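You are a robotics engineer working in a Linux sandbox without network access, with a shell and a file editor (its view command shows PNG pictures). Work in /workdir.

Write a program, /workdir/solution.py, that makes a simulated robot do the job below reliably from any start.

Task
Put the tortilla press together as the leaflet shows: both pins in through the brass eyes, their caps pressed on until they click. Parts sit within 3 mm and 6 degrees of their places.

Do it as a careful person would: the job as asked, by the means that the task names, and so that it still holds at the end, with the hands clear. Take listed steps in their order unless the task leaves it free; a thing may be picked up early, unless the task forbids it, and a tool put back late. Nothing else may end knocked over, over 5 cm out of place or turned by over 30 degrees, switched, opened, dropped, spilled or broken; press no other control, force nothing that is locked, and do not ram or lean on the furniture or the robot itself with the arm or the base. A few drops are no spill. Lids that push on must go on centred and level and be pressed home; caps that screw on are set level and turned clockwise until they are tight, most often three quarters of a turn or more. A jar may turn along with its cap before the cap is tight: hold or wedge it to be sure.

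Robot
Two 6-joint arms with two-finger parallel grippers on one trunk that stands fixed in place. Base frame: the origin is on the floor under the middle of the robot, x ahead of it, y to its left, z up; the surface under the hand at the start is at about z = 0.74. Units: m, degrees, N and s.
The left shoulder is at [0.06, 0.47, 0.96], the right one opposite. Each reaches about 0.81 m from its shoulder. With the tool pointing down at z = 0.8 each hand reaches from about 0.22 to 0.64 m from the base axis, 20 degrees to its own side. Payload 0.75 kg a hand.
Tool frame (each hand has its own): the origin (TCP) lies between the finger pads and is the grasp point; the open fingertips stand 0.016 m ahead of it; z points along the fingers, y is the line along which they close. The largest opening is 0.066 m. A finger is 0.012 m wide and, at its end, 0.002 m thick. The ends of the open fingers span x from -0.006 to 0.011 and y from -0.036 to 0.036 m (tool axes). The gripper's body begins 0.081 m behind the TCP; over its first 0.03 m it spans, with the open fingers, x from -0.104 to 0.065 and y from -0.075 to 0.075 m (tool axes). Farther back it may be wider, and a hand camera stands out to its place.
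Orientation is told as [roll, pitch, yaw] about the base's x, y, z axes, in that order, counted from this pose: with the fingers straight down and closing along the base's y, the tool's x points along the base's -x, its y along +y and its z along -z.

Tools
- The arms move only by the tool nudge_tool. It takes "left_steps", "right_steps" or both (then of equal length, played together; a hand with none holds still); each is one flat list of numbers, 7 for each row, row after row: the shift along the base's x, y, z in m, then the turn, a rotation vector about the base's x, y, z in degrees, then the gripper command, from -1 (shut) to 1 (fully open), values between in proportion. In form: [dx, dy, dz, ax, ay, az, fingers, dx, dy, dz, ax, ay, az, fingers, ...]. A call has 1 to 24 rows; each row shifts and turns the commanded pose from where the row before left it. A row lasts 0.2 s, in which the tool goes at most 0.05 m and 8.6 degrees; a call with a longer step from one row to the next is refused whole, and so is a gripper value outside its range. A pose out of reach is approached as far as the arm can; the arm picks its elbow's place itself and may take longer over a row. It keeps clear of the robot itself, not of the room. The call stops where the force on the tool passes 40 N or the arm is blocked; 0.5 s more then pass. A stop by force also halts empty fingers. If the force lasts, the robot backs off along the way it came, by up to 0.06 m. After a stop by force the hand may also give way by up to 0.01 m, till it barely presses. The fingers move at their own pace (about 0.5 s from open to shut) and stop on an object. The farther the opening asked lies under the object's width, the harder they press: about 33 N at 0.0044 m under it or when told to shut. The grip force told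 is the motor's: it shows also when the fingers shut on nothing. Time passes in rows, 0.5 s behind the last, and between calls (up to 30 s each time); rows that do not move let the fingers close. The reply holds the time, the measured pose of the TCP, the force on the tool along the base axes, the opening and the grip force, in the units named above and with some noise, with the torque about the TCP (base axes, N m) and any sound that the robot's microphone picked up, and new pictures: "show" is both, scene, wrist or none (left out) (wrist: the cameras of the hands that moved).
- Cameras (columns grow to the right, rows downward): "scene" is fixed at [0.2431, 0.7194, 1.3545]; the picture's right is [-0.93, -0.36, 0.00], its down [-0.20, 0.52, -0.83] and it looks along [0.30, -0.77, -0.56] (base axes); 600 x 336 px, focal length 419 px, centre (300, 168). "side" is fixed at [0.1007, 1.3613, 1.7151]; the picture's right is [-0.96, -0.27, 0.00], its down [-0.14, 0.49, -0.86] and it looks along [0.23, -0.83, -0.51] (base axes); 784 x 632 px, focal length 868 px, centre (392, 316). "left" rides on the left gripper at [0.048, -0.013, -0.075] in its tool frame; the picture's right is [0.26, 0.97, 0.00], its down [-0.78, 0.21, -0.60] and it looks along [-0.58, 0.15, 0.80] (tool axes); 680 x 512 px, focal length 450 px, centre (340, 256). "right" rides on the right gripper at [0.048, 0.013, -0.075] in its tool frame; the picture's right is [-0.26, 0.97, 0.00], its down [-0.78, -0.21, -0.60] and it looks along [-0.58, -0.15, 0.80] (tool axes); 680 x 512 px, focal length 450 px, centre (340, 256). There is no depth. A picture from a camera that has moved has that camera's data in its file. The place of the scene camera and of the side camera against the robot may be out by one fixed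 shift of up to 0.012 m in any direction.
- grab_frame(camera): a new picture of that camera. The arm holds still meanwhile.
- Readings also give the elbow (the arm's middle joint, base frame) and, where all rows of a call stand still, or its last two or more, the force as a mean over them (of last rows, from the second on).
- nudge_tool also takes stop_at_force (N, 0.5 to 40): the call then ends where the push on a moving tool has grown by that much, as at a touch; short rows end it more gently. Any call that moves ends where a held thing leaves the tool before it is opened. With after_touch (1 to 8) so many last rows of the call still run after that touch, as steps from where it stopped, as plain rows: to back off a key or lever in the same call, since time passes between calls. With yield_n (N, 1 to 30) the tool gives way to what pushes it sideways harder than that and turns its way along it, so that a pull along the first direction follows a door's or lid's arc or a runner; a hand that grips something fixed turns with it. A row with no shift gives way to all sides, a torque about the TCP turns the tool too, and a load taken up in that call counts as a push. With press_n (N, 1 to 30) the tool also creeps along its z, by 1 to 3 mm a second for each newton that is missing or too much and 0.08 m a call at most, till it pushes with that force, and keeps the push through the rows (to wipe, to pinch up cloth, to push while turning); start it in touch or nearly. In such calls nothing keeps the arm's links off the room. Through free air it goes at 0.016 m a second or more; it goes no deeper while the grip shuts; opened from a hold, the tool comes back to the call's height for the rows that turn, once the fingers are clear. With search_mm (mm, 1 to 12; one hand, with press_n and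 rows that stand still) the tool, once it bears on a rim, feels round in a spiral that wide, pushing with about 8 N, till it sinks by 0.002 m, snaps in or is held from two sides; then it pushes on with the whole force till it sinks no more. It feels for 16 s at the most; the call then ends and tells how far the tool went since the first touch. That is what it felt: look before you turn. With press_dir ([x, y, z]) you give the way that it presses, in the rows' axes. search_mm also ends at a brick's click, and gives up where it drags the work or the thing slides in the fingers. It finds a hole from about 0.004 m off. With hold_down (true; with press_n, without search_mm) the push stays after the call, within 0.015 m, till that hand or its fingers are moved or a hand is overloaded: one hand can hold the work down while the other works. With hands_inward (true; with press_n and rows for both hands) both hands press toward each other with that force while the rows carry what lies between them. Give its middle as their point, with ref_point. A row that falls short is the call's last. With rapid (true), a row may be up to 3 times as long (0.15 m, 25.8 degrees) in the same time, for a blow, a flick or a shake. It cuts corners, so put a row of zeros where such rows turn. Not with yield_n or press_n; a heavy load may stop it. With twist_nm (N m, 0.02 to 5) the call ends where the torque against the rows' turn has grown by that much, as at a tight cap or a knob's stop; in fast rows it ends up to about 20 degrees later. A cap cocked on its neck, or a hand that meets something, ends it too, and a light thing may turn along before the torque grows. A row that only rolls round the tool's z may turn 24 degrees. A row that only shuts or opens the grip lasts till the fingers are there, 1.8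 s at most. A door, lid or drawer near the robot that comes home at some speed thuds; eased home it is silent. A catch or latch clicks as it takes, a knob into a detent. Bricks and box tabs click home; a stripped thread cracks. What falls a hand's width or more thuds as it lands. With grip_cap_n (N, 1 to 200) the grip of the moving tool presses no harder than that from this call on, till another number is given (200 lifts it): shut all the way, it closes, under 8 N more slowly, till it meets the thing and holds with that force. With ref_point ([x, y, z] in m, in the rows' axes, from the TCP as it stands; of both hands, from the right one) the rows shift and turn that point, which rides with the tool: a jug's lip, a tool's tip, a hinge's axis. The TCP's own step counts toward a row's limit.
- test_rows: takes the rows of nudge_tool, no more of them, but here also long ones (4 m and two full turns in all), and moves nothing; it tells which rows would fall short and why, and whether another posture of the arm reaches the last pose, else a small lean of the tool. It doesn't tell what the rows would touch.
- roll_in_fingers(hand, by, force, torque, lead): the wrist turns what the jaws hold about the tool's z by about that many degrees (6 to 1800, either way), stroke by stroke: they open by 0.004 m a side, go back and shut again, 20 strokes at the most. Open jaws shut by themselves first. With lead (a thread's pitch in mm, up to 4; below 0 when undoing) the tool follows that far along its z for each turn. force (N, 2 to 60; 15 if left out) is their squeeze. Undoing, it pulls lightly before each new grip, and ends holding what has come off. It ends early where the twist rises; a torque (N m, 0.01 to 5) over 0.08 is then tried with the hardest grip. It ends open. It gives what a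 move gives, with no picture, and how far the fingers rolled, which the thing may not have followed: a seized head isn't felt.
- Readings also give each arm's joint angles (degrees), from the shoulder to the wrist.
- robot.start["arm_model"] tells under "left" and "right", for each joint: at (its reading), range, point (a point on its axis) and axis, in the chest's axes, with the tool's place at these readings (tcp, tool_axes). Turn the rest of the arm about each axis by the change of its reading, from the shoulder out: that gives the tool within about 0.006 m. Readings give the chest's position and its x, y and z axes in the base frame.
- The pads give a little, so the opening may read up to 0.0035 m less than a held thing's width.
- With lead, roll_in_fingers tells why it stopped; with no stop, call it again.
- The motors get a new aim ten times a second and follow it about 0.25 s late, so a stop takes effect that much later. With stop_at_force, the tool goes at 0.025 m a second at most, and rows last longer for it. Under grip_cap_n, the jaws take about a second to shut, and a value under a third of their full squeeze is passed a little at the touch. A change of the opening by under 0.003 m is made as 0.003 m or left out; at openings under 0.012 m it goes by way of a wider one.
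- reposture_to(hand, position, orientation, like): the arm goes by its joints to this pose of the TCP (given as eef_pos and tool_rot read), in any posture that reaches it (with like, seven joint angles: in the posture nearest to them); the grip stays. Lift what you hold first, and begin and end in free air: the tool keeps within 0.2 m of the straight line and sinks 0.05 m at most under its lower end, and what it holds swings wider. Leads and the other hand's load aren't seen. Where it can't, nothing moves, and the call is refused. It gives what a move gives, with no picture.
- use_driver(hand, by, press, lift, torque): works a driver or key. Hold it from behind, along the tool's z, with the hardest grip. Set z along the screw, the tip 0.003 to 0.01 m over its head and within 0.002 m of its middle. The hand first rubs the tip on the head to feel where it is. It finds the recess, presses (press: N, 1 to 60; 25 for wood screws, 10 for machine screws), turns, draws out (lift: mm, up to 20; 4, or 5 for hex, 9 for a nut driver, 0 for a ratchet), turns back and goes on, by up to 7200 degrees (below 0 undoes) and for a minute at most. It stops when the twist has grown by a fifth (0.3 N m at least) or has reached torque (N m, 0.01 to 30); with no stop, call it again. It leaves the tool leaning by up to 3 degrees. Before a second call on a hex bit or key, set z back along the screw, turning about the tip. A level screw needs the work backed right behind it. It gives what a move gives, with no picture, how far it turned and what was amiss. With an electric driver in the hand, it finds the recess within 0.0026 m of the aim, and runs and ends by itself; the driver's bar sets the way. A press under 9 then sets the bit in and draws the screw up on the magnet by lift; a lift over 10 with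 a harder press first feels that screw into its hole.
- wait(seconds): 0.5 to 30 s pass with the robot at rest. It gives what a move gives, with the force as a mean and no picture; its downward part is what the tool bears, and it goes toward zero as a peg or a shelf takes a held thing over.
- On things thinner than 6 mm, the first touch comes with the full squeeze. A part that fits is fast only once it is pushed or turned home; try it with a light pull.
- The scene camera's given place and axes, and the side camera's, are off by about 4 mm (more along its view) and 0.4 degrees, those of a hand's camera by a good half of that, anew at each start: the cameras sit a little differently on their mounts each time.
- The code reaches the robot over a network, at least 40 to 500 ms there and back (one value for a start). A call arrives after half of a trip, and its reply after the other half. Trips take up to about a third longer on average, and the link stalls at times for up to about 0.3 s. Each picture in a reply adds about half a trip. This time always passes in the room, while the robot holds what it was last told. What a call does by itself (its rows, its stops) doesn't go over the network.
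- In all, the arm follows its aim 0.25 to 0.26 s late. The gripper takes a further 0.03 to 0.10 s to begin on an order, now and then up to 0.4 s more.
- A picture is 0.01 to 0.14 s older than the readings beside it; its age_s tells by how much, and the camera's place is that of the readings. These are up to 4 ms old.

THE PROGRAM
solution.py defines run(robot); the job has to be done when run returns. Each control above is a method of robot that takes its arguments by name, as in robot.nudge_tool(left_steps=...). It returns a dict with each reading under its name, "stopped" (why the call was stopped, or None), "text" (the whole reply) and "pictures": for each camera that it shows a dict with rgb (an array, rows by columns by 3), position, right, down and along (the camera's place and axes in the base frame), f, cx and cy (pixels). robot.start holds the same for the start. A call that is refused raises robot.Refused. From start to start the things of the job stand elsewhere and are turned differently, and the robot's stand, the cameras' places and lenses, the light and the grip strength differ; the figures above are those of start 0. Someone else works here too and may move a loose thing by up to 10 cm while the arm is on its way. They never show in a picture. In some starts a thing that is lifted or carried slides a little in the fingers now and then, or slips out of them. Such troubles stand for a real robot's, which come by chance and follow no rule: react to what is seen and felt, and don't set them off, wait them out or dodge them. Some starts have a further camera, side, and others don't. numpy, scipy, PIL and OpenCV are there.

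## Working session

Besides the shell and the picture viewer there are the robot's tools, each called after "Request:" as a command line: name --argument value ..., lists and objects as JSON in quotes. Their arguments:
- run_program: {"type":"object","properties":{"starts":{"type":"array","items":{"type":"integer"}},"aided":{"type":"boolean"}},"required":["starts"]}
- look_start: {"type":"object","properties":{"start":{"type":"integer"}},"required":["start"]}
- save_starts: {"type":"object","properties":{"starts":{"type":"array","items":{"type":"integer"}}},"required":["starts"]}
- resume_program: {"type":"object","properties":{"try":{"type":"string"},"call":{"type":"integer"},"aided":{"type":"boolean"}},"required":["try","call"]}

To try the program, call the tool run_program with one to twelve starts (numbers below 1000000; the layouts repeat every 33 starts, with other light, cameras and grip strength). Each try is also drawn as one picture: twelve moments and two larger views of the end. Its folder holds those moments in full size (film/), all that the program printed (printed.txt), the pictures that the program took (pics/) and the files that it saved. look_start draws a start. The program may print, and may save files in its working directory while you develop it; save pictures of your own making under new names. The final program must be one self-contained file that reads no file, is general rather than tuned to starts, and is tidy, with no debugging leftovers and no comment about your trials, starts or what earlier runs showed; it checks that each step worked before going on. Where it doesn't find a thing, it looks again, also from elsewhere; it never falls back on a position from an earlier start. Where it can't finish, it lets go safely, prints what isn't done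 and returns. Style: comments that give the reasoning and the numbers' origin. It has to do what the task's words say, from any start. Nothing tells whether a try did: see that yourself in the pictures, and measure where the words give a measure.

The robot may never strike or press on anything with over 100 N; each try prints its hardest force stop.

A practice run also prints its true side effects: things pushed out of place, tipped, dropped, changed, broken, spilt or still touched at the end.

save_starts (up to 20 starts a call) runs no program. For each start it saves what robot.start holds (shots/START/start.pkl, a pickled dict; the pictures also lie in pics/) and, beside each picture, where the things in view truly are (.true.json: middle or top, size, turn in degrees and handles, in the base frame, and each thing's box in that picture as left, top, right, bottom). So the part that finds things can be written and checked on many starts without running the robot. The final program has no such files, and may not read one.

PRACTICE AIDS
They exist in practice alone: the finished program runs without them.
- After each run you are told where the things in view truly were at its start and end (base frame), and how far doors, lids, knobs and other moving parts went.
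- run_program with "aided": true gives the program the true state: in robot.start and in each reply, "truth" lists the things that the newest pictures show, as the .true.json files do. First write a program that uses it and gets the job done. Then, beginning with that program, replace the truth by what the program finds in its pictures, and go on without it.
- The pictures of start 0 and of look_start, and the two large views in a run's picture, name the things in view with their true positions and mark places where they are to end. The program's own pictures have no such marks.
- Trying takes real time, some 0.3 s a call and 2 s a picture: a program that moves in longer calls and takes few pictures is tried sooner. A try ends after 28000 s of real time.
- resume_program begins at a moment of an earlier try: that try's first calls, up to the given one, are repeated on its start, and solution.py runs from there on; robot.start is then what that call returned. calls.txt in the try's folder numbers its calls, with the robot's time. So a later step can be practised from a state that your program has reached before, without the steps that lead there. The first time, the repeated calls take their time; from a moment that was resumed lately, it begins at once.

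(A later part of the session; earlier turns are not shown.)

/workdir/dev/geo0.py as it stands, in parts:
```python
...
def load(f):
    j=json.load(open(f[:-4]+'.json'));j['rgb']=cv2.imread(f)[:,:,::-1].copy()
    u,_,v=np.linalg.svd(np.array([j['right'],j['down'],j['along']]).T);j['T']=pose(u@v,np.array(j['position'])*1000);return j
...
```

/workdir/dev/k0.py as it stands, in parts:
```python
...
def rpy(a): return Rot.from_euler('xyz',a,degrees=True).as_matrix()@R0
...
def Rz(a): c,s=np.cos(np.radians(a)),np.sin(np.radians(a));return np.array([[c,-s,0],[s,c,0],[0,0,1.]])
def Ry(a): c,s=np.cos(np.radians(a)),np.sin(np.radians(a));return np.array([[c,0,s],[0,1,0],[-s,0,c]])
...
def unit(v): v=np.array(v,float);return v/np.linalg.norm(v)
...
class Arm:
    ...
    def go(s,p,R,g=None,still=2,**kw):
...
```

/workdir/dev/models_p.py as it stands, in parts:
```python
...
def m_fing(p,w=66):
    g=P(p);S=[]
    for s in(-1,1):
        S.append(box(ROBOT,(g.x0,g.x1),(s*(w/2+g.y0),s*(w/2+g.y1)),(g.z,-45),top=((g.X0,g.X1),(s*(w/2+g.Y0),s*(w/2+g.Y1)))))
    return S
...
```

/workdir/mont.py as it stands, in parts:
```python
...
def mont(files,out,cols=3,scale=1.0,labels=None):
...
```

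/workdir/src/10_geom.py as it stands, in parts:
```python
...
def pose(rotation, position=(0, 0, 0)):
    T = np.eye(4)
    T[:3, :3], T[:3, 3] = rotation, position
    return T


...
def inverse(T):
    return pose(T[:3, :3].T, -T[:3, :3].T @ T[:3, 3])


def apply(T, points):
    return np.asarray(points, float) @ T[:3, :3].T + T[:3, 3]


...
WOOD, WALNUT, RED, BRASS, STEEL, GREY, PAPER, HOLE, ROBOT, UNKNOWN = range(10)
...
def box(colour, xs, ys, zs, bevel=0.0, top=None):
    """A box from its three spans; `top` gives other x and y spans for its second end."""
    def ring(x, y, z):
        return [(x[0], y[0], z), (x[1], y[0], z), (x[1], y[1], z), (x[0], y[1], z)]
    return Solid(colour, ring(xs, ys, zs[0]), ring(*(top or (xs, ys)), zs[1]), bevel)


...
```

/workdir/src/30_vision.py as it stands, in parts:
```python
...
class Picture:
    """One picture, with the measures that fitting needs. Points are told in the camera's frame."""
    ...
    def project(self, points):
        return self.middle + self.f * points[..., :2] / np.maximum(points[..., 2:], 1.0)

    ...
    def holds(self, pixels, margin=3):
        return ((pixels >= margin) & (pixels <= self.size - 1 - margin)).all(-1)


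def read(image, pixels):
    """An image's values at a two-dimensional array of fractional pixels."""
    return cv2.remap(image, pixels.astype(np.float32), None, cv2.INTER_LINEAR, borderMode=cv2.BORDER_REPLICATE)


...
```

View /workdir/tmp/m1.png

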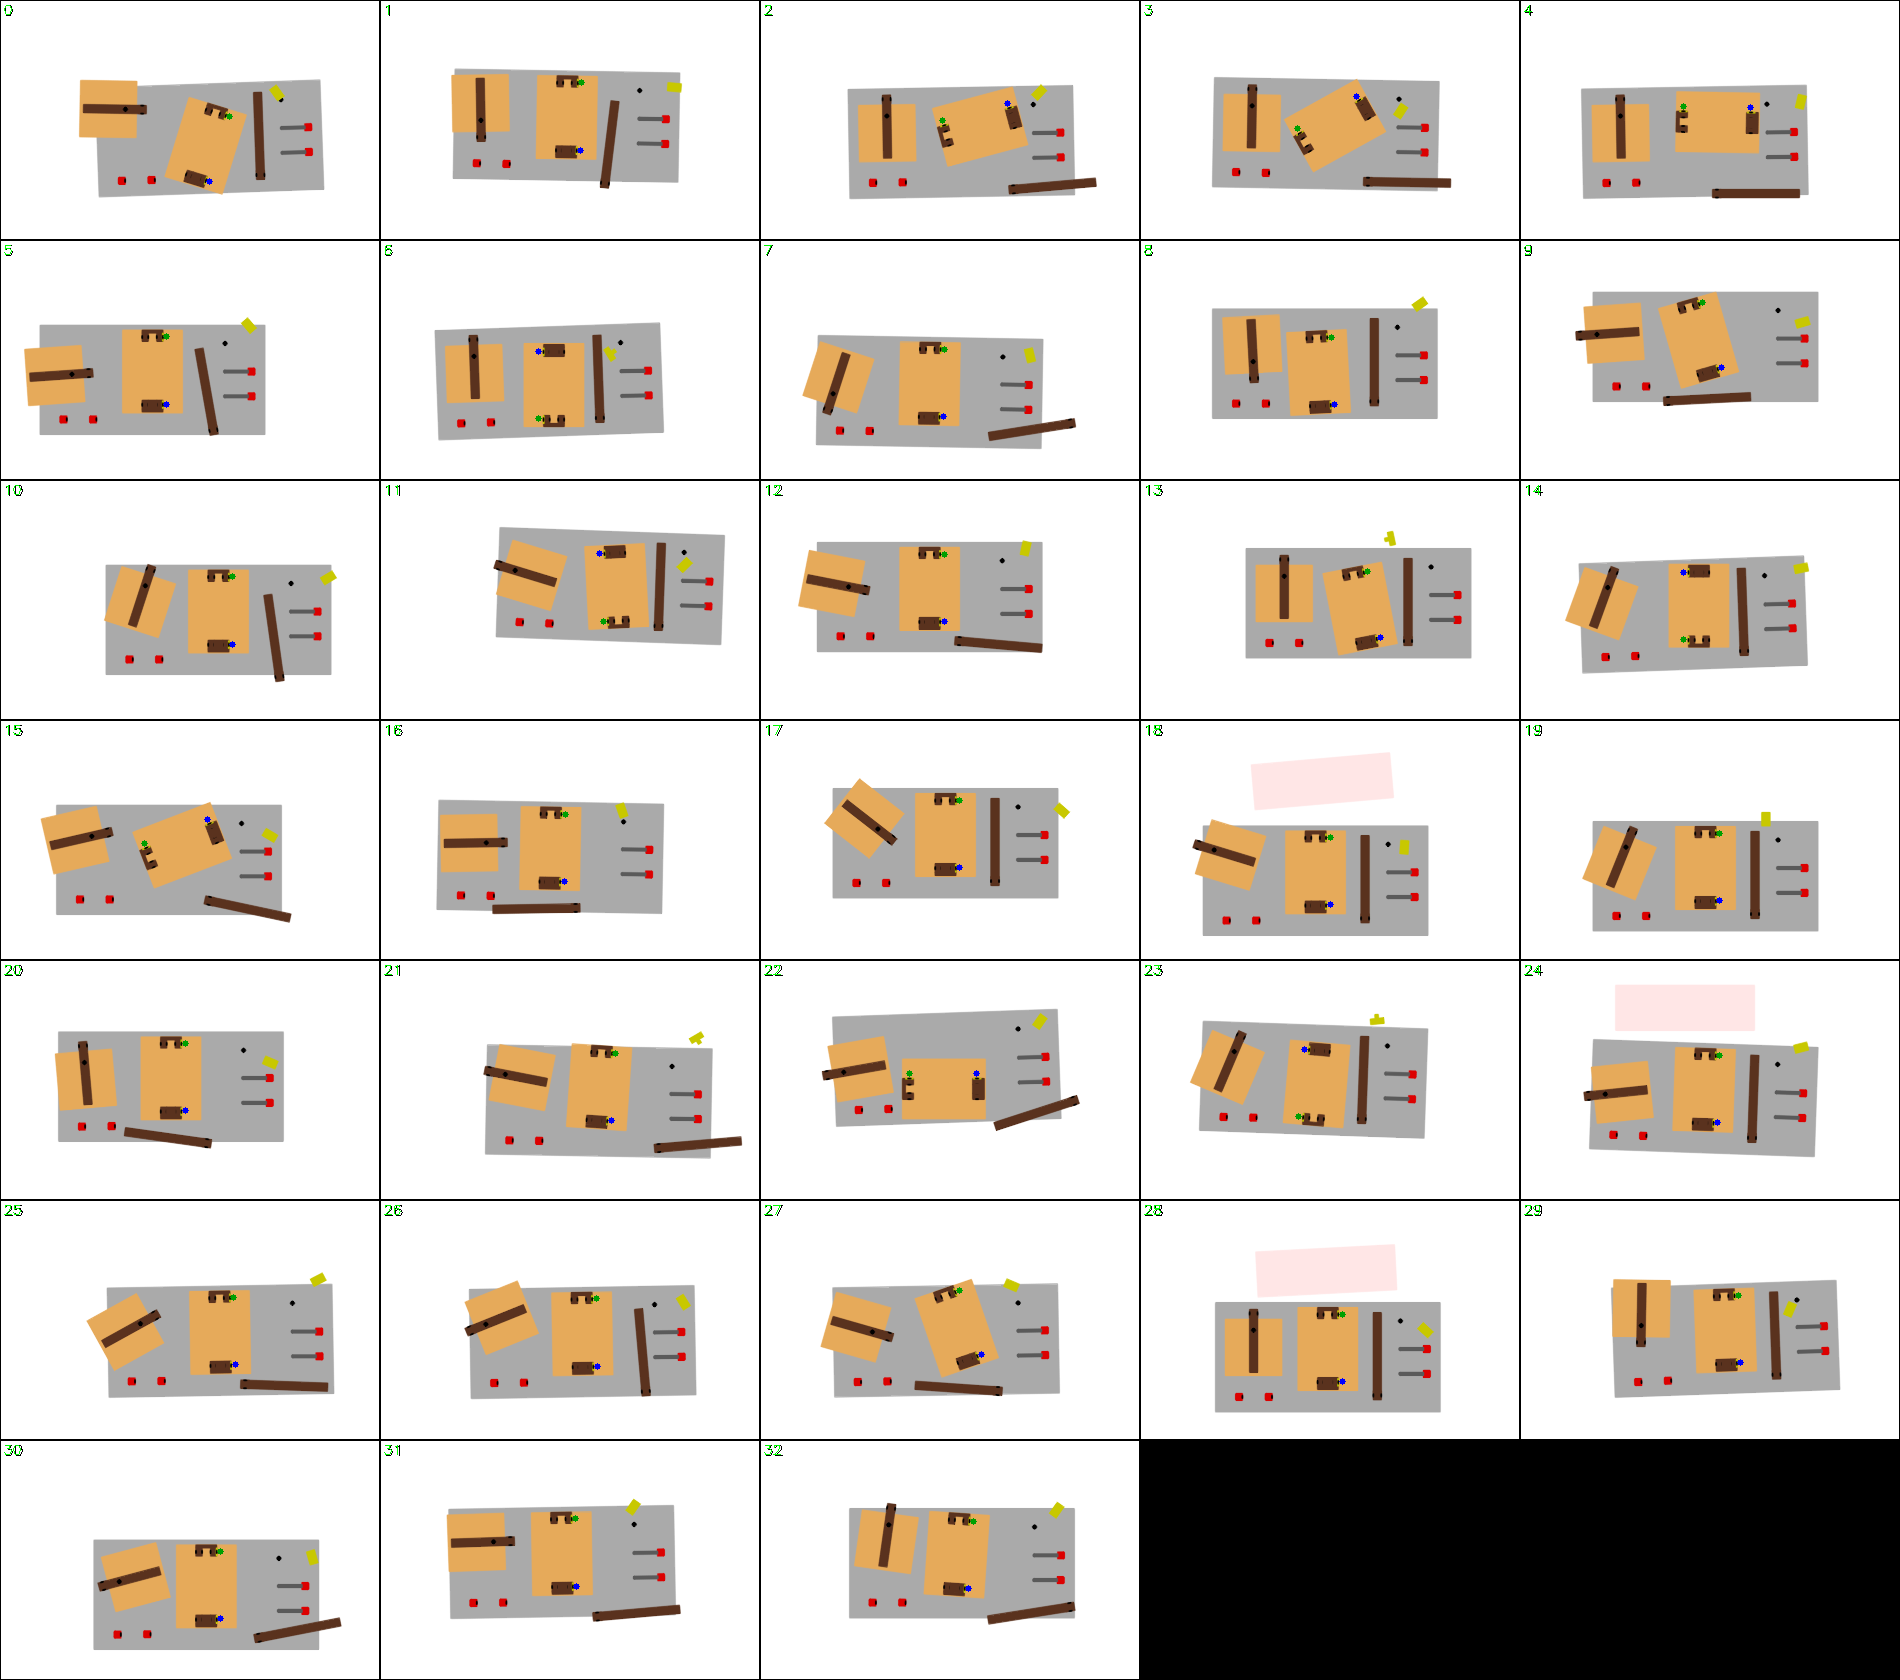

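```bash
cd /workdir && cat dev/k0.py > solution.py && cat >> solution.py <<'E'
def run(robot):
    L=Arm(robot,'left');R=Arm(robot,'right')
    b=[t for t in robot.start['truth'] if t['name']=='press base'][0]
    c=np.array([*b['centre'][:2],.752])
    R.go([.3,-.45,1.05],[0,0,0])
    M=Rz(-40)@Ry(180-15)@Rz(0)
    p=c+[-.105,.08,.065]
    L.go(p+[0,0,.15],M,g=-1);L.go(p,M)
    for i in range(20):
        L.go(p+[max(0,i-6)**2*.00012,-.008*i,0],M,still=3)
    o=L.go(L.p+[0,.03,0],M)
    o=L.go(L.p+[0,0,.15],M,show='both')
    L.go([.36,.33,.95],M);L.go([.36,.33,.81],M)
    def st(o): print(o['left_eef_pos'],o['left_tool_rot'],o['left_ft_force'],o['stopped'],'|',o['text'][:300].replace('\n',' / '))
    o=robot.nudge_tool(left_steps=[0,0,-.004,0,0,0,-1]*20,stop_at_force=6);print(o['text']);print(o.keys())
    for i in range(2): st(robot.nudge_tool(left_steps=[0,0,0,0,0,0,-1]*3))
    for i in range(5): st(robot.nudge_tool(left_steps=[0,0,-.003,0,0,0,-1]+[0,0,0,0,0,0,-1]*3))
    for i in range(14): st(robot.nudge_tool(left_steps=[0,0,.004,0,0,0,-1]+[0,0,0,0,0,0,-1]*3))
    o=robot.nudge_tool(left_steps=[0,0,0,0,0,0,-1]*20,press_n=8);print(o['text'])
    for i in range(2): st(robot.nudge_tool(left_steps=[0,0,0,0,0,0,-1]*3))
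    for i in range(10): st(robot.nudge_tool(left_steps=[0,0,.004,0,0,0,-1]+[0,0,0,0,0,0,-1]*3))
    st(robot.nudge_tool(left_steps=[0,0,.03,0,0,0,-1]*3))
E
sed -i "s/o\['text'\]\[:300\].replace('\\\\n',' \/ '))/o.get('left_mean force'))/" solution.py; tail -12 solution.py
```

```text
    o=L.go(L.p+[0,.03,0],M)
    o=L.go(L.p+[0,0,.15],M,show='both')
    L.go([.36,.33,.95],M);L.go([.36,.33,.81],M)
    def st(o): print(o['left_eef_pos'],o['left_tool_rot'],o['left_ft_force'],o['stopped'],'|',o.get('left_mean force'))
    o=robot.nudge_tool(left_steps=[0,0,-.004,0,0,0,-1]*20,stop_at_force=6);print(o['text']);print(o.keys())
    for i in range(2): st(robot.nudge_tool(left_steps=[0,0,0,0,0,0,-1]*3))
    for i in range(5): st(robot.nudge_tool(left_steps=[0,0,-.003,0,0,0,-1]+[0,0,0,0,0,0,-1]*3))
    for i in range(14): st(robot.nudge_tool(left_steps=[0,0,.004,0,0,0,-1]+[0,0,0,0,0,0,-1]*3))
    o=robot.nudge_tool(left_steps=[0,0,0,0,0,0,-1]*20,press_n=8);print(o['text'])
    for i in range(2): st(robot.nudge_tool(left_steps=[0,0,0,0,0,0,-1]*3))
    for i in range(10): st(robot.nudge_tool(left_steps=[0,0,.004,0,0,0,-1]+[0,0,0,0,0,0,-1]*3))
    st(robot.nudge_tool(left_steps=[0,0,.03,0,0,0,-1]*3))
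```

Request:
run_program --starts '[16]' --aided true

```text
start 16: the program ran to its end; ended at 96 s after 63 calls; force stops 0; side effects: none; picture: runs/008_start16/film.png
truly, at the start (base frame, m): press base middle [0.489, 0.061, 0.805], turned -91.0 degrees; top plate middle [0.506, 0.292, 0.772], turned -179.0 degrees; brass wear block middle [0.604, -0.156, 0.766], turned -71.0 degrees; walnut lever middle [0.307, 0.103, 0.765], turned 1.0 degrees; red-headed pivot pin middle [0.486, -0.202, 0.762], turned 171.0 degrees; red-headed pivot pin middle [0.411, -0.201, 0.762], turned 171.0 degrees; red pin cap middle [0.347, 0.332, 0.762], turned 174.0 degrees; red pin cap middle [0.346, 0.242, 0.762], turned 174.0 degrees; grey prep board middle [0.464, 0.061, 0.752], turned -91.0 degrees
truly, at the end (base frame, m): press base middle [0.498, -0.007, 0.805], turned -62.0 degrees; top plate middle [0.506, 0.292, 0.772], turned -179.0 degrees; brass wear block middle [0.604, -0.156, 0.766], turned -71.0 degrees; walnut lever middle [0.307, 0.102, 0.765], turned 1.0 degrees; red-headed pivot pin middle [0.487, -0.203, 0.762], turned 171.0 degrees; red-headed pivot pin middle [0.412, -0.202, 0.762], turned 171.0 degrees; red pin cap middle [0.339, 0.332, 0.762], turned 174.0 degrees; red pin cap middle [0.346, 0.242, 0.762], turned 174.0 degrees; grey prep board middle [0.464, 0.06, 0.752], turned -91.0 degrees; red tape gun middle [0.524, 0.569, 0.769], turned 10.0 degrees; brown carton right bottom flap middle [0.365, 0.74, 0.744], turned to -0.0 degrees (shut 90.0, open 0.0)
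truly, parts that move: brown carton right bottom flap turns from 90 (shut) to 0 (open) degrees: -0 at the start, -0 to -0 on the way, -0 at the end; brown carton back bottom flap turns from 90 (shut) to 0 (open) degrees: 0 at the start, 0 to 0 on the way, 0 at the end
6, -1.5] None | [0.11, 0.0, -1.23]
[0.3576, 0.3319, 0.8006] [-1.0, -15.3, -40.3] [0.4, 0.4, -1.4] None | [-0.03, -0.06, -1.35]
[0.3576, 0.332, 0.8041] [-1.1, -15.2, -40.2] [-0.2, 0.4, -2.2] None | [-0.26, 0.12, -1.74]
[0.3576, 0.332, 0.8086] [-1.1, -15.2, -40.2] [0.5, -0.2, -1.3] None | [-0.21, 0.26, -1.48]
[0.3574, 0.3319, 0.812] [-1.1, -15.2, -40.2] [-0.2, -0.3, -1.3] None | [-0.11, -0.13, -1.67]
[0.3573, 0.3319, 0.8158] [-1.1, -15.3, -40.2] [0.4, -0.3, -1.5] None | [0.07, 0.08, -1.58]
time: 78.2
left_eef_pos: [0.3699, 0.3236, 0.7722]
left_tool_rot: [-0.9, -15.9, -39.7]
left_ft_force: [-0.7, 0.9, 0.2]
left_mean force: [-1.15, 0.58, 0.57]
left_wrist_torque: [0.0, 0.04, 0.04]
left_gripper_width: 0.0
left_grip_force: 23.2
left_joint angles: [22.0, 17.7, 0.0, 133.8, 22.7, 14.8, -39.1]
left_elbow: [0.1968, 0.415, 1.2277]
right_eef_pos: [0.2982, -0.4478, 1.0528]
right_tool_rot: [0.8, 0.1, -0.1]
right_ft_force: [-0.6, 0.1, -0.1]
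right_mean force: [0.0, 0.02, -0.02]
right_wrist_torque: [0.02, -0.01, 0.02]
right_gripper_width: 0.066
right_grip_force: 0.1
right_joint angles: [4.7, -22.6, 0.0, 114.0, 0.8, 88.7, 4.7]
right_elbow: [0.0001, -0.4749, 1.2599]
left joints allow a turn about the tool's z of: [140.0, -210.0]
chest position: [0.0, -0.0001, 0.9602]
chest axes: [[1.0, 0.0, 0.0], [0.0, 1.0, 0.0], [0.0, 0.0, 1.0]]
[0.3704, 0.3233, 0.7721] [-0.9, -15.9, -39.7] [-1.7, -0.2, 0.8] None | [-0.92, 0.44, 0.85]
[0.3707, 0.3235, 0.7722] [-0.9, -15.9, -39.7] [-0.3, 0.9, 0.5] None | [-0.96, 0.4, 1.25]
[0.3691, 0.3237, 0.7718] [-1.0, -15.4, -40.0] [0.1, 0.5, -0.4] None | [-0.69, 0.58, -0.66]
[0.3689, 0.3236, 0.7743] [-1.0, -15.4, -39.9] [0.7, -0.5, -1.9] None | [0.43, -0.04, -1.69]
[0.3682, 0.3235, 0.7783] [-1.0, -15.3, -40.1] [0.1, 0.1, -1.4] None | [-0.03, -0.05, -1.31]
[0.368, 0.3234, 0.7814] [-1.1, -15.1, -40.1] [0.1, 1.3, -1.0] None | [-0.18, 0.28, -1.63]
[0.3679, 0.3235, 0.7861] [-1.1, -15.2, -40.1] [-0.6, 0.3, -2.2] None | [-0.23, 0.24, -1.54]
[0.3679, 0.3235, 0.7903] [-1.1, -15.2, -40.1] [-0.4, 0.6, -1.1] None | [0.03, 0.14, -1.43]
[0.3681, 0.3236, 0.7942] [-1.1, -15.2, -40.1] [-0.3, 0.4, -1.8] None | [-0.12, 0.46, -1.56]
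[0.3681, 0.3234, 0.798] [-1.1, -15.1, -40.1] [0.1, 0.3, -1.8] None | [0.01, 0.11, -1.45]
[0.3687, 0.3231, 0.8015] [-1.1, -15.2, -40.1] [-0.1, 0.2, -1.0] None | [-0.52, 0.41, -1.73]
[0.3685, 0.3231, 0.8058] [-1.1, -15.2, -40.0] [-0.3, 0.4, -2.0] None | [-0.08, 0.08, -1.34]
[0.3686, 0.3226, 0.8937] [-1.1, -15.2, -40.2] [0.5, -0.3, -1.7] None | None
```

```bash
cd /workdir && head -75 runs/008_start16/printed.txt | cut -c1-220
```

```text
CMD right [ 0.3  -0.45  1.05] [0. 0. 0.] err [0.  2.9 3.5] [ 0.7 -0.  -0.2] dq [ 0.   0.   0.  -0.7  0.7  0.8  0.1] F [2.0, 1.2, 1.0] 
CMD left [0.384 0.141 0.967] [  0. -15. -40.] err [-2.3 -1.4  2.9] [-0.5  0.7 -0.4] dq [-0.1 -0.2  0.  -0.4  1.1  0.6 -0.9] F [0.4, 0.0, 1.5] 
CMD left [0.384 0.141 0.817] [  0. -15. -40.] err [-2.7 -0.5  4.4] [-0.7  0.6 -0.5] dq [-0.2 -0.9  0.   0.4  1.9  0.3 -2.1] F [0.0, 0.2, 0.6] 
CMD left [0.384 0.141 0.817] [  0. -15. -40.] err [-2.8 -0.4  4.1] [-0.7  0.6 -0.5] dq [-0.2 -0.9  0.   0.4  1.9  0.3 -2. ] F [0.5, -0.2, 0.6] 
CMD left [0.384 0.133 0.817] [  0. -15. -40.] err [-4.9  6.1 -0.3] [-0.3  1.  -0.3] dq [-0.6 -0.9  0.   1.5  2.  -0.2 -2.2] F [-0.7, 1.7, 0.3] 
CMD left [0.384 0.125 0.817] [  0. -15. -40.] err [-4.5  4.8  0.5] [-0.3  0.9 -0.2] dq [-0.4 -0.8  0.   1.3  1.9  0.  -2.1] F [-0.6, 1.1, 0.9] 
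CMD left [0.384 0.117 0.817] [  0. -15. -40.] err [-4.3  5.9  0.5] [-0.3  1.  -0.3] dq [-0.6 -1.   0.   1.5  1.9 -0.1 -2.2] F [-1.8, 1.3, 0.1] 
CMD left [0.384 0.109 0.817] [  0. -15. -40.] err [-3.7  5.8 -0.3] [-0.3  1.  -0.3] dq [-0.6 -0.9  0.   1.4  1.8 -0.2 -2.2] F [-1.0, 1.9, -0.1] 
CMD left [0.384 0.101 0.817] [  0. -15. -40.] err [-1.  12.1 -0.4] [0.3 1.2 0.1] dq [-1.2 -1.   0.   1.8  1.6  0.2 -2.3] F [-4.2, 7.5, 3.6] 
CMD left [0.384 0.093 0.817] [  0. -15. -40.] err [ 1.1 14.6  0. ] [0.3 1.2 0.4] dq [-1.6 -1.2  0.   1.9  1.6  0.2 -2.3] F [-4.8, 8.9, 5.0] 
CMD left [0.3841 0.085  0.817 ] [  0. -15. -40.] err [ 1.9 14.1  0. ] [0.1 1.  0.5] dq [-1.5 -1.2  0.   2.   1.4 -0.2 -2. ] F [-3.0, 7.4, 3.4] 
CMD left [0.3845 0.077  0.817 ] [  0. -15. -40.] err [ 2.  14.3  0.7] [0.2 1.  0.6] dq [-1.5 -1.3  0.   1.9  1.4  0.  -1.9] F [-2.4, 6.9, 4.1] 
CMD left [0.3851 0.069  0.817 ] [  0. -15. -40.] err [ 1.6 12.7  0.5] [0.1 1.  0.3] dq [-1.4 -1.2  0.   1.9  1.4  0.  -1.9] F [-2.7, 7.1, 3.1] 
CMD left [0.3859 0.061  0.817 ] [  0. -15. -40.] err [ 1.3 12.3  0.3] [0.2 1.  0.3] dq [-1.3 -1.1  0.   1.8  1.4  0.  -1.8] F [-3.5, 7.3, 4.6] 
CMD left [0.387 0.053 0.817] [  0. -15. -40.] err [ 1.2 12.  -0.3] [0.3 1.1 0.2] dq [-1.2 -1.   0.   1.7  1.4  0.1 -1.9] F [-3.9, 8.8, 3.2] 
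CMD left [0.3883 0.045  0.817 ] [  0. -15. -40.] err [ 0.6 11.5 -0.2] [0.2 1.  0.2] dq [-1.1 -1.1  0.   1.9  1.3 -0.1 -1.8] F [-3.3, 7.8, 4.4] 
CMD left [0.3899 0.037  0.817 ] [  0. -15. -40.] err [ 0.1 12.1  0. ] [0.3 1.1 0.2] dq [-1.1 -1.2  0.   2.2  1.2 -0.2 -1.6] F [-4.5, 9.4, 5.0] 
CMD left [0.3917 0.029  0.817 ] [  0. -15. -40.] err [-0.2 11.4 -1. ] [ 0.3  1.1 -0. ] dq [-1.  -1.2  0.   2.2  1.2 -0.3 -1.7] F [-4.0, 8.9, 3.5] 
CMD left [0.3937 0.021  0.817 ] [  0. -15. -40.] err [-0.5 11.3 -1.1] [ 0.3  1.1 -0.1] dq [-0.9 -1.2  0.   2.3  1.2 -0.4 -1.7] F [-4.8, 8.7, 5.5] 
CMD left [0.396 0.013 0.817] [  0. -15. -40.] err [-0.5 11.1 -0.9] [ 0.3  0.9 -0.1] dq [-0.9 -1.2  0.   2.4  1.1 -0.4 -1.6] F [-5.8, 9.8, 5.5] 
CMD left [0.3985 0.005  0.817 ] [  0. -15. -40.] err [-0.8 10.3 -1.9] [ 0.3  0.9 -0.1] dq [-0.8 -1.2  0.   2.4  1.1 -0.5 -1.5] F [-5.8, 9.3, 5.0] 
CMD left [ 0.4013 -0.003   0.817 ] [  0. -15. -40.] err [-1.9 10.6 -1.7] [ 0.3  1.  -0.2] dq [-0.7 -1.3  0.   2.7  1.1 -0.5 -1.5] F [-5.0, 8.6, 4.3] 
CMD left [ 0.4043 -0.011   0.817 ] [  0. -15. -40.] err [-2.1  9.5 -1.6] [ 0.3  1.  -0.3] dq [-0.7 -1.2  0.   2.6  1.1 -0.5 -1.3] F [-5.0, 8.2, 3.7] 
CMD left [0.4043 0.019  0.817 ] [  0. -15. -40.] err [ -4.5   5.5 -13. ] [ 0.8  1.6 -0.2] dq [-0.3  0.8  0.   1.   1.2 -0.2 -1. ] F [1.7, -1.7, -1.4] 
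CMD left [0.4043 0.019  0.967 ] [  0. -15. -40.] err [ -3.7   3.3 -17.2] [ 1.1  1.8 -0.3] dq [-0.2  0.7  0.   1.7  0.9 -0.5 -0.6] F [0.0, 0.5, -0.4] 
CMD left [0.36 0.33 0.95] [  0. -15. -40.] err [-2.7 -0.7 -0.6] [-0.7  1.3 -0.4] dq [-0.5  0.3  0.  -0.2  1.4  1.2 -1.4] F [1.9, 0.1, 0.3] 
CMD left [0.36 0.33 0.81] [  0. -15. -40.] err [-1.6 -0.2  5.5] [-1.1  0.5 -0.3] dq [-0.7 -1.1  0.   0.   2.9  1.5 -3.3] F [0.0, -0.9, 0.7] 
time: 44.9
left_eef_pos: [0.3629, 0.3303, 0.7796]
left_tool_rot: [-0.7, -16.3, -40.1]
left_ft_force: [0.6, -0.6, 1.5]
left_wrist_torque: [-0.04, -0.01, -0.03]
left_gripper_width: 0.0
left_grip_force: 23.8
left_joint angles: [21.2, 15.1, 0.0, 136.0, 23.3, 14.9, -40.8]
left_elbow: [0.1872, 0.4209, 1.2341]
right_eef_pos: [0.2979, -0.4478, 1.0527]
right_tool_rot: [0.8, 0.2, -0.2]
right_ft_force: [-0.3, 0.0, -0.3]
right_wrist_torque: [0.02, 0.01, -0.04]
right_gripper_width: 0.066
right_grip_force: 0.1
right_joint angles: [4.7, -22.6, 0.0, 114.0, 0.8, 88.8, 4.8]
right_elbow: [0.0001, -0.4749, 1.2599]
left joints allow a turn about the tool's z of: [130.0, -210.0]
chest position: [0.0, -0.0001, 0.9602]
chest axes: [[1.0, 0.0, 0.0], [0.0, 1.0, 0.0], [0.0, 0.0, 1.0]]
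stopped in row 12 (left hand): the force on the tool changed by as much as was asked; the commanded pose now lies on the row's line, as far along as the tool got
dict_keys(['stopped', 'text', 'time', 'left_eef_pos', 'left_tool_rot', 'left_ft_force', 'left_wrist_torque', 'left_gripper_width', 'left_grip_force', 'left_joint angles', 'left_elbow', 'right_eef_pos', 'right_tool_rot', 
[0.3628, 0.3302, 0.7796] [-0.7, -16.2, -40.1] [0.8, 0.0, 0.7] None | [1.09, -0.32, 0.55]
[0.3627, 0.3302, 0.7796] [-0.7, -16.2, -40.1] [0.9, -0.5, 1.1] None | [1.04, -0.39, 0.29]
[0.3638, 0.3299, 0.7798] [-0.7, -16.6, -39.9] [-0.5, -0.5, 1.4] None | [0.32, -0.04, 0.75]
[0.3636, 0.33, 0.7771] [-0.7, -16.6, -40.0] [0.9, 0.2, 1.1] None | [0.82, 0.2, 0.8]
[0.3634, 0.3299, 0.7738] [-0.7, -16.5, -39.7] [0.1, 0.8, 0.7] None | [-0.08, -0.18, 1.07]
[0.3652, 0.3302, 0.7723] [-0.4, -17.0, -39.9] [-0.4, 1.6, 4.6] None | [1.17, 0.97, 4.45]
[0.3661, 0.3298, 0.7705] [-0.4, -17.2, -39.8] [-1.3, 2.3, 10.3] None | [-0.49, 2.41, 9.49]
[0.3652, 0.3301, 0.7708] [-0.3, -16.8, -40.0] [2.0, 0.3, 2.6] None | [2.52, -0.55, 2.7]
[0.3618, 0.3305, 0.7709] [-0.8, -15.9, -40.1] [0.7, -0.6, -0.9] None | [1.55, -0.31, -1.19]
[0.3614, 0.3305, 0.7742] [-0.8, -15.9, -40.2] [0.9, -0.7, -1.1] None | [1.4, -0.4, -1.54]
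[0.3604, 0.3308, 0.7777] [-0.9, -15.7, -40.3] [-0.1, -0.4, -1.5] None | [0.83, -0.47, -1.59]
[0.36, 0.3311, 0.7816] [-0.9, -15.7, -40.3] [-0.4, -0.2, -1.6] None | [0.66, -0.23, -1.46]
[0.3596, 0.3312, 0.7857] [-0.9, -15.6, -40.3] [-0.2, -0.6, -1.0] None | [0.39, -0.34, -1.32]
[0.3591, 0.3313, 0.7892] [-1.0, -15.5, -40.4] [1.1, 0.7, -1.1] None | [0.14, -0.03, -1.57]
[0.3589, 0.3316, 0.7927] [-1.0, -15.5, -40.2] [0.1, -0.9, -2.5] None | [0.38, 0.05, -1.42]
[0.3581, 0.3315, 0.7968] [-1.0, -15.4, -40.3] [0.2, 0.6, -1.5] None | [0.11, 0.0, -1.23]
[0.3576, 0.3319, 0.8006] [-1.0, -15.3, -40.3] [0.4, 0.4, -1.4] None | [-0.03, -0.06, -1.35]
[0.3576, 0.332, 0.8041] [-1.1, -15.2, -40.2] [-0.2, 0.4, -2.2] None | [-0.26, 0.12, -1.74]
[0.3576, 0.332, 0.8086] [-1.1, -15.2, -40.2] [0.5, -0.2, -1.3] None | [-0.21, 0.26, -1.48]
[0.3574, 0.3319, 0.812] [-1.1, -15.2, -40.2] [-0.2, -0.3, -1.3] None | [-0.11, -0.13, -1.67]
[0.3573, 0.3319, 0.8158] [-1.1, -15.3, -40.2] [0.4, -0.3, -1.5] None | [0.07, 0.08, -1.58]
time: 78.2
left_eef_pos: [0.3699, 0.3236, 0.7722]
left_tool_rot: [-0.9, -15.9, -39.7]
left_ft_force: [-0.7, 0.9, 0.2]
left_mean force: [-1.15, 0.58, 0.57]
```

View /workdir/runs/008_start16/film.png

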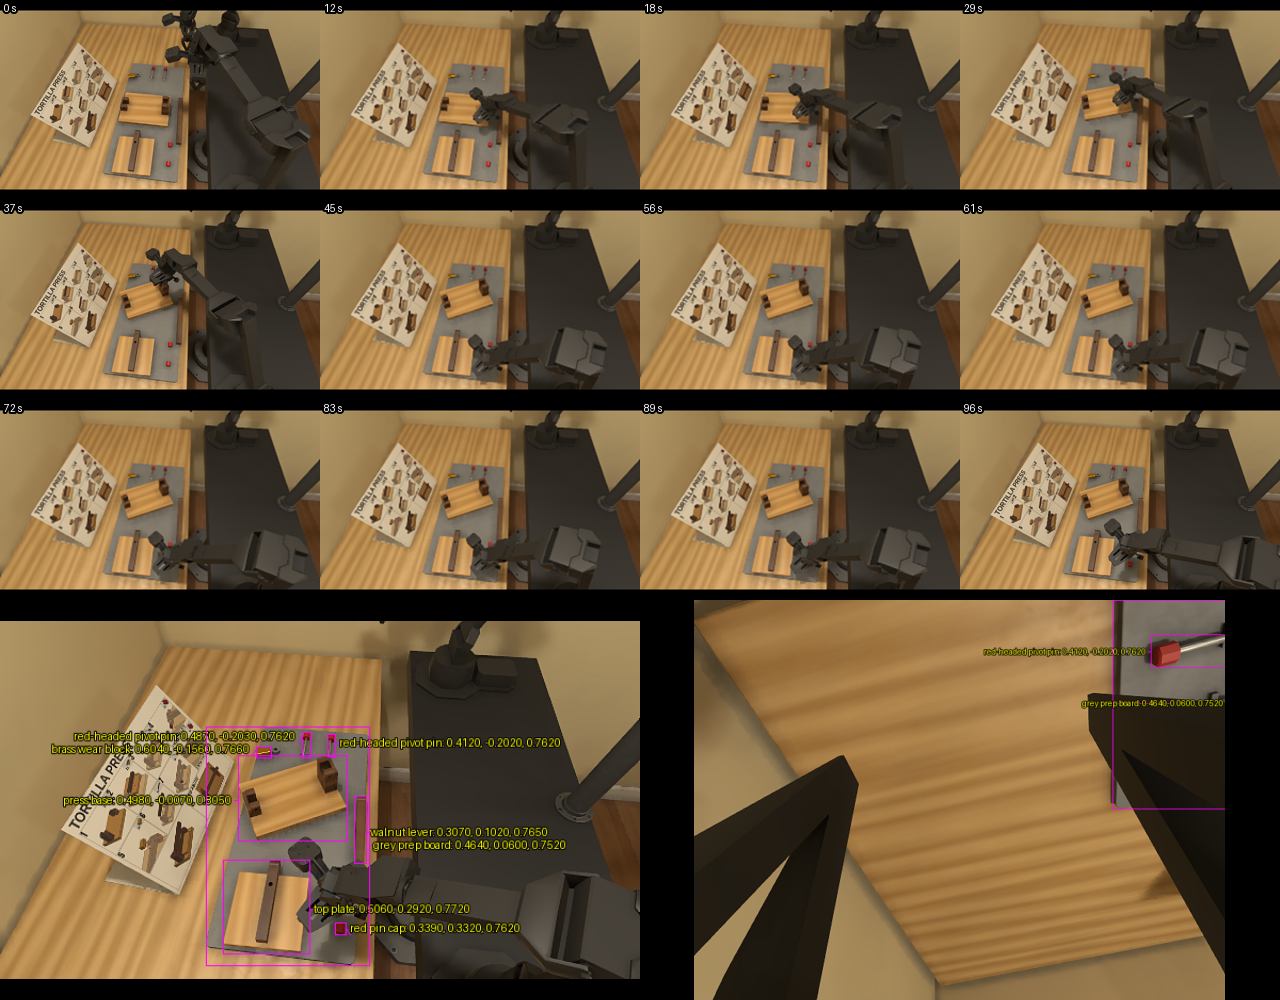

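```bash
cd /workdir && python3 - <<'E'
import pickle,numpy as np
d=pickle.load(open('tmp/col.pkl','rb'))
print(type(d),len(d))
x=d[0] if isinstance(d,(list,tuple)) else list(d.items())[0]
print(type(x),[getattr(a,'shape',a) if not isinstance(a,list) else (len(a),getattr(a[0],'shape',a[0])) for a in x] if not hasattr(x,'shape') else x.shape)
E
cat dev/geo0.py | sed -n 1,200p | grep -n "def search" -A22; ls runs/005_start61/pics | head -30; cat mont.py
```

```text
<class 'list'> 105
<class 'tuple'> ['19', 'right', (5476,), (5476, 3)]
53:def search(c,uv,n,rng):
54-    if 'F' not in c: c['F']=cv2.GaussianBlur(c['rgb'].astype(np.float32),(0,0),.7)
55-    s=np.arange(-rng-1.5,rng+1.6,.5);t=np.c_[n[:,1],-n[:,0]];pr=0
56-    for k in (-2,-1,0,1,2):
57-        g=(uv[:,None]+s[None,:,None]*n[:,None]+k*t[:,None]).astype(np.float32)
58-        pr=pr+cv2.remap(c['F'],g[...,0],g[...,1],cv2.INTER_LINEAR,borderMode=cv2.BORDER_REPLICATE)/5
59-    G=np.linalg.norm(pr[:,2:]-pr[:,:-2],axis=2);s=s[1:-1]
60-    rel=G/(pr[:,1:-1].mean(2)+25)
61-    pk=(G[:,1:-1]>=G[:,:-2])&(G[:,1:-1]>G[:,2:])&(rel[:,1:-1]>.035)
62-    sc=np.where(pk,np.minimum(rel[:,1:-1],.15)*np.exp(-.5*(s[1:-1]/rng*1.5)**2),0);j=sc.argmax(1)+1;r=np.arange(len(j))
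63-    a,b,d=G[r,j-1],G[r,j],G[r,j+1]
64-    return s[j]+.5*np.clip(.5*(a-d)/np.minimum(a-2*b+d,-1e-6),-1,1),sc.max(1)>0
65-def draw(c,solids,T,mask=None,z=1,g=.6):
66-    im=(255*(c['rgb'][:,:,::-1]/255.)**g).astype(np.uint8);im=cv2.resize(im,None,fx=z,fy=z,interpolation=cv2.INTER_CUBIC)
67-    i,uv,n=visible(solids,T,c,mask)
68-    for p in uv: cv2.circle(im,tuple((((p+.5)*z-.5)*8).round().astype(int)),8,(0,255,0),-1,cv2.LINE_AA,3)
69-    return im
70-def delta(T,x,c=(0,0,0)):
71-    R=Rot.from_rotvec(x[3:6],degrees=True).as_matrix();return T@pose(R,x[:3]+c-R@c)
72-def fmask(h):
73-    im=cv2.imread('/workdir/runs/005_start61/pics/069_right.png');m=(im[:,:,2]<110).astype(np.uint8)
74-    m=cv2.dilate(m,np.ones((13,13) if h=='right' else (45,45),np.uint8))>0
75-    return m if h=='right' else m[:,::-1]
000_left.json
000_left.png
000_right.json
000_right.png
000_scene.json
000_scene.png
000_side.json
000_side.png
005_right.json
005_right.png
008_right.json
008_right.png
011_right.json
011_right.png
014_right.json
014_right.png
019_right.json
019_right.png
024_right.json
024_right.png
029_right.json
029_right.png
034_right.json
034_right.png
038_right.json
038_right.png
043_right.json
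043_right.png
048_right.json
048_right.png
import sys,cv2,numpy as np
def mont(files,out,cols=3,scale=1.0,labels=None):
    ims=[cv2.imread(f) if isinstance(f,str) else f for f in files]
    ims=[cv2.resize(i,None,fx=scale,fy=scale,interpolation=cv2.INTER_AREA if scale<1 else cv2.INTER_CUBIC) for i in ims]
    h=max(i.shape[0] for i in ims);w=max(i.shape[1] for i in ims)
    rows=(len(ims)+cols-1)//cols
    M=np.zeros((rows*h,cols*w,3),np.uint8)
    for k,i in enumerate(ims):
        r,c=divmod(k,cols);M[r*h:r*h+i.shape[0],c*w:c*w+i.shape[1]]=i
        lab=labels[k] if labels else (files[k][-28:] if isinstance(files[k],str) else str(k))
        cv2.putText(M,str(lab),(c*w+3,r*h+14),0,0.45,(0,255,0),1)
    cv2.imwrite(out,M)
if __name__=='__main__':
    mont(sys.argv[4:],sys.argv[1],int(sys.argv[2]),float(sys.argv[3]))
```

```bash
cd /workdir && python3 - <<'E'
import pickle,numpy as np,cv2,sys
sys.path.insert(0,'.')
from mont import mont
d=pickle.load(open('tmp/col.pkl','rb'))
np.set_printoptions(suppress=True,linewidth=200,precision=2)
F={}
for st,cam,c,rgb in d:
    l=np.log(rgb+6.)
    if (c==5).sum()<50: continue
    l=l-np.median(l[c==5],0)
    f=np.c_[l[:,0],l[:,0]-l[:,1],l[:,1]-l[:,2]];f=np.c_[f,f[:,1]-f[:,2]/3]
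    for k in np.unique(c): F.setdefault((k,cam in('left','right')),[]).append(f[c==k])
N='WOOD WALNUT RED BRASS STEEL GREY PAPER HOLE ROBOT UNKNOWN'.split()
for k in sorted(F):
    f=np.vstack(F[k]);print(N[k[0]],k[1],len(f),*np.percentile(f,[3,15,50,85,97],axis=0).T)
ims=[]
for a,b,ra,rb in((3,0,(-.3,.6),(-2.2,1)),(3,2,(-.3,.6),(-.2,1.3)),(2,0,(-.2,1.3),(-2.2,1))):
  for cl in((0,1,5),(3,8,4)):
    im=np.zeros((400,400,3))
    for ch,k in enumerate(cl):
        f=np.vstack(F[k,True]);H=np.histogram2d(f[:,b],f[:,a],100,[rb,ra])[0][::-1];im[...,2-ch]=cv2.resize((H/H.max())**.35,(400,400),interpolation=0)
    ims.append((im*255).astype(np.uint8))
mont(ims[::2]+ims[1::2],'tmp/m1.png',3,1,['h-L','h-v','v-L']*2)
E
```

```text
WOOD True 111824 [-0.31  0.34  0.48  0.57  0.7 ] [0.18 0.2  0.23 0.26 0.31] [0.26 0.32 0.41 0.48 0.56] [0.08 0.08 0.09 0.11 0.13]
WALNUT True 36182 [-1.32 -0.98 -0.52 -0.06  0.09] [0.13 0.21 0.31 0.41 0.47] [0.07 0.16 0.31 0.56 0.71] [0.1  0.15 0.19 0.23 0.27]
RED True 372 [-0.58 -0.32  0.22  0.38  0.47] [0.49 0.91 1.13 1.23 1.32] [-0.    0.11  0.24  0.3   0.35] [0.49 0.87 1.05 1.15 1.23]
BRASS True 712 [-0.4  -0.28  0.08  0.42  0.6 ] [-0.03  0.25  0.32  0.44  0.53] [0.36 0.97 1.25 1.51 1.96] [-0.18 -0.14 -0.1  -0.05  0.06]
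STEEL True 83 [-0.14 -0.05  0.1   0.27  0.57] [-0.03  0.    0.05  0.09  0.1 ] [-0.04 -0.    0.1   0.16  0.19] [-0.02  0.    0.02  0.03  0.05]
GREY True 99877 [-0.77 -0.21  0.    0.08  0.15] [-0.01 -0.01  0.    0.01  0.06] [-0.02 -0.01  0.    0.02  0.13] [-0.02 -0.01  0.    0.01  0.02]
PAPER True 34469 [-0.65 -0.08  0.35  0.47  0.61] [0.03 0.04 0.05 0.25 0.31] [0.06 0.07 0.08 0.25 0.49] [0.   0.01 0.02 0.13 0.22]
HOLE True 65 [-2.48 -2.32 -2.05 -1.63 -1.23] [0.14 0.2  0.37 0.45 0.54] [-0.03  0.06  0.21  0.36  0.49] [0.1  0.16 0.28 0.37 0.43]
ROBOT True 155921 [-1.97 -1.6  -1.19 -0.8   0.28] [0.01 0.06 0.12 0.19 0.24] [0.01 0.09 0.23 0.33 0.42] [-0.03  0.01  0.05  0.1   0.14]
UNKNOWN True 137940 [-1.32 -0.87  0.21  0.44  0.57] [0.   0.05 0.18 0.24 0.35] [-0.01  0.08  0.3   0.43  0.51] [-0.    0.01  0.06  0.1   0.21]
```

View /workdir/tmp/m1.png

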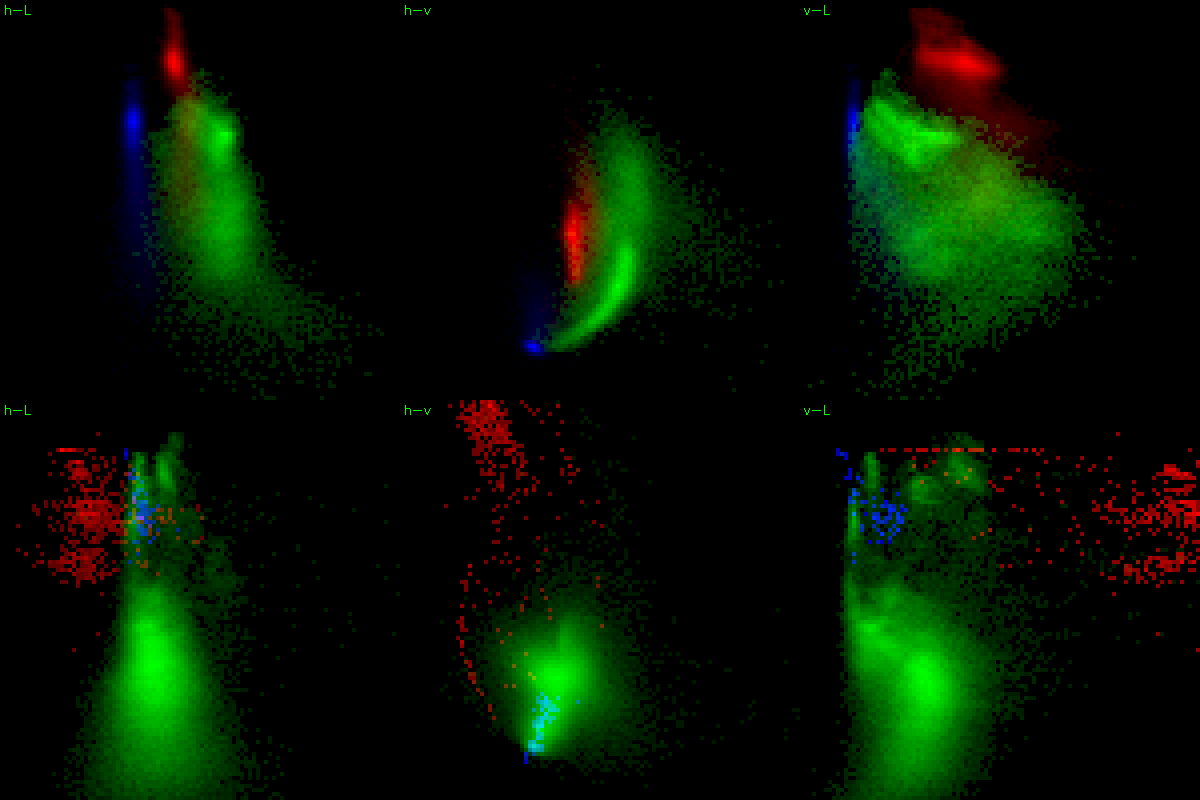

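```bash
cd /workdir && cat > dev/grip_view.py <<'E'
exec(open('/workdir/dev/cal2.py').read())
import k0
def model(s):
    return [box(ROBOT,(-20,20),(-75,75),(-105,-81)),box(ROBOT,(-33,33),(-33,33),(-200,-105)),box(ROBOT,(-110,-60),(-22,22),(-140,-90)),box(ROBOT,(25,65),(-25,25),(-105,-72))]+m_fing(p_fing)
out=[]
for s in range(33):
    st=pickle.load(open(f'shots/{s}/start.pkl','rb'))
    for cam in('scene','side'):
        c=st['pictures'][cam];C=pose(np.c_[c['right'],c['down'],c['along']],np.array(c['position'])*1e3);pic=Picture('',c)
        for h in('left','right'):
            T=inverse(C)@pose(k0.rpy(st[h+'_tool_rot']),np.array(st[h+'_eef_pos'])*1e3);m=apply(T,[-10,0,-90]);p=pic.project(m);r=int(c['f']*150/m[2])
            if not pic.holds(p,r*.7): continue
            z=380/(2*r);M=np.array([[z,0,190-z*p[0]],[0,z,190-z*p[1]]]);im=cv2.warpAffine((255*(c['rgb'][:,:,::-1]/255.)**.5).astype(np.uint8),M,(380,380),flags=cv2.INTER_CUBIC)
            for S in model(1):
                for e in S.edges:
                    a,b=(pic.project(apply(T,e[:6].reshape(2,3)))*z+M[:,2]).astype(int);cv2.circle(im,tuple(a),1,(0,255,0),-1)
            out.append((r,im,f'{s} {cam} {h}',unit(inverse(T)[:3,3]+[0,0,90])))
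out.sort(key=lambda o:-o[0]);sel=[]
for o in out:
    if all(o[3]@q[3]<.96 for q in sel): sel.append(o)
mont([o[1] for o in sel[:15]],'tmp/m1.png',5,1,[o[2] for o in sel[:15]])
E
OMP_NUM_THREADS=1 python3 dev/grip_view.py
```

```text
(no output)
```

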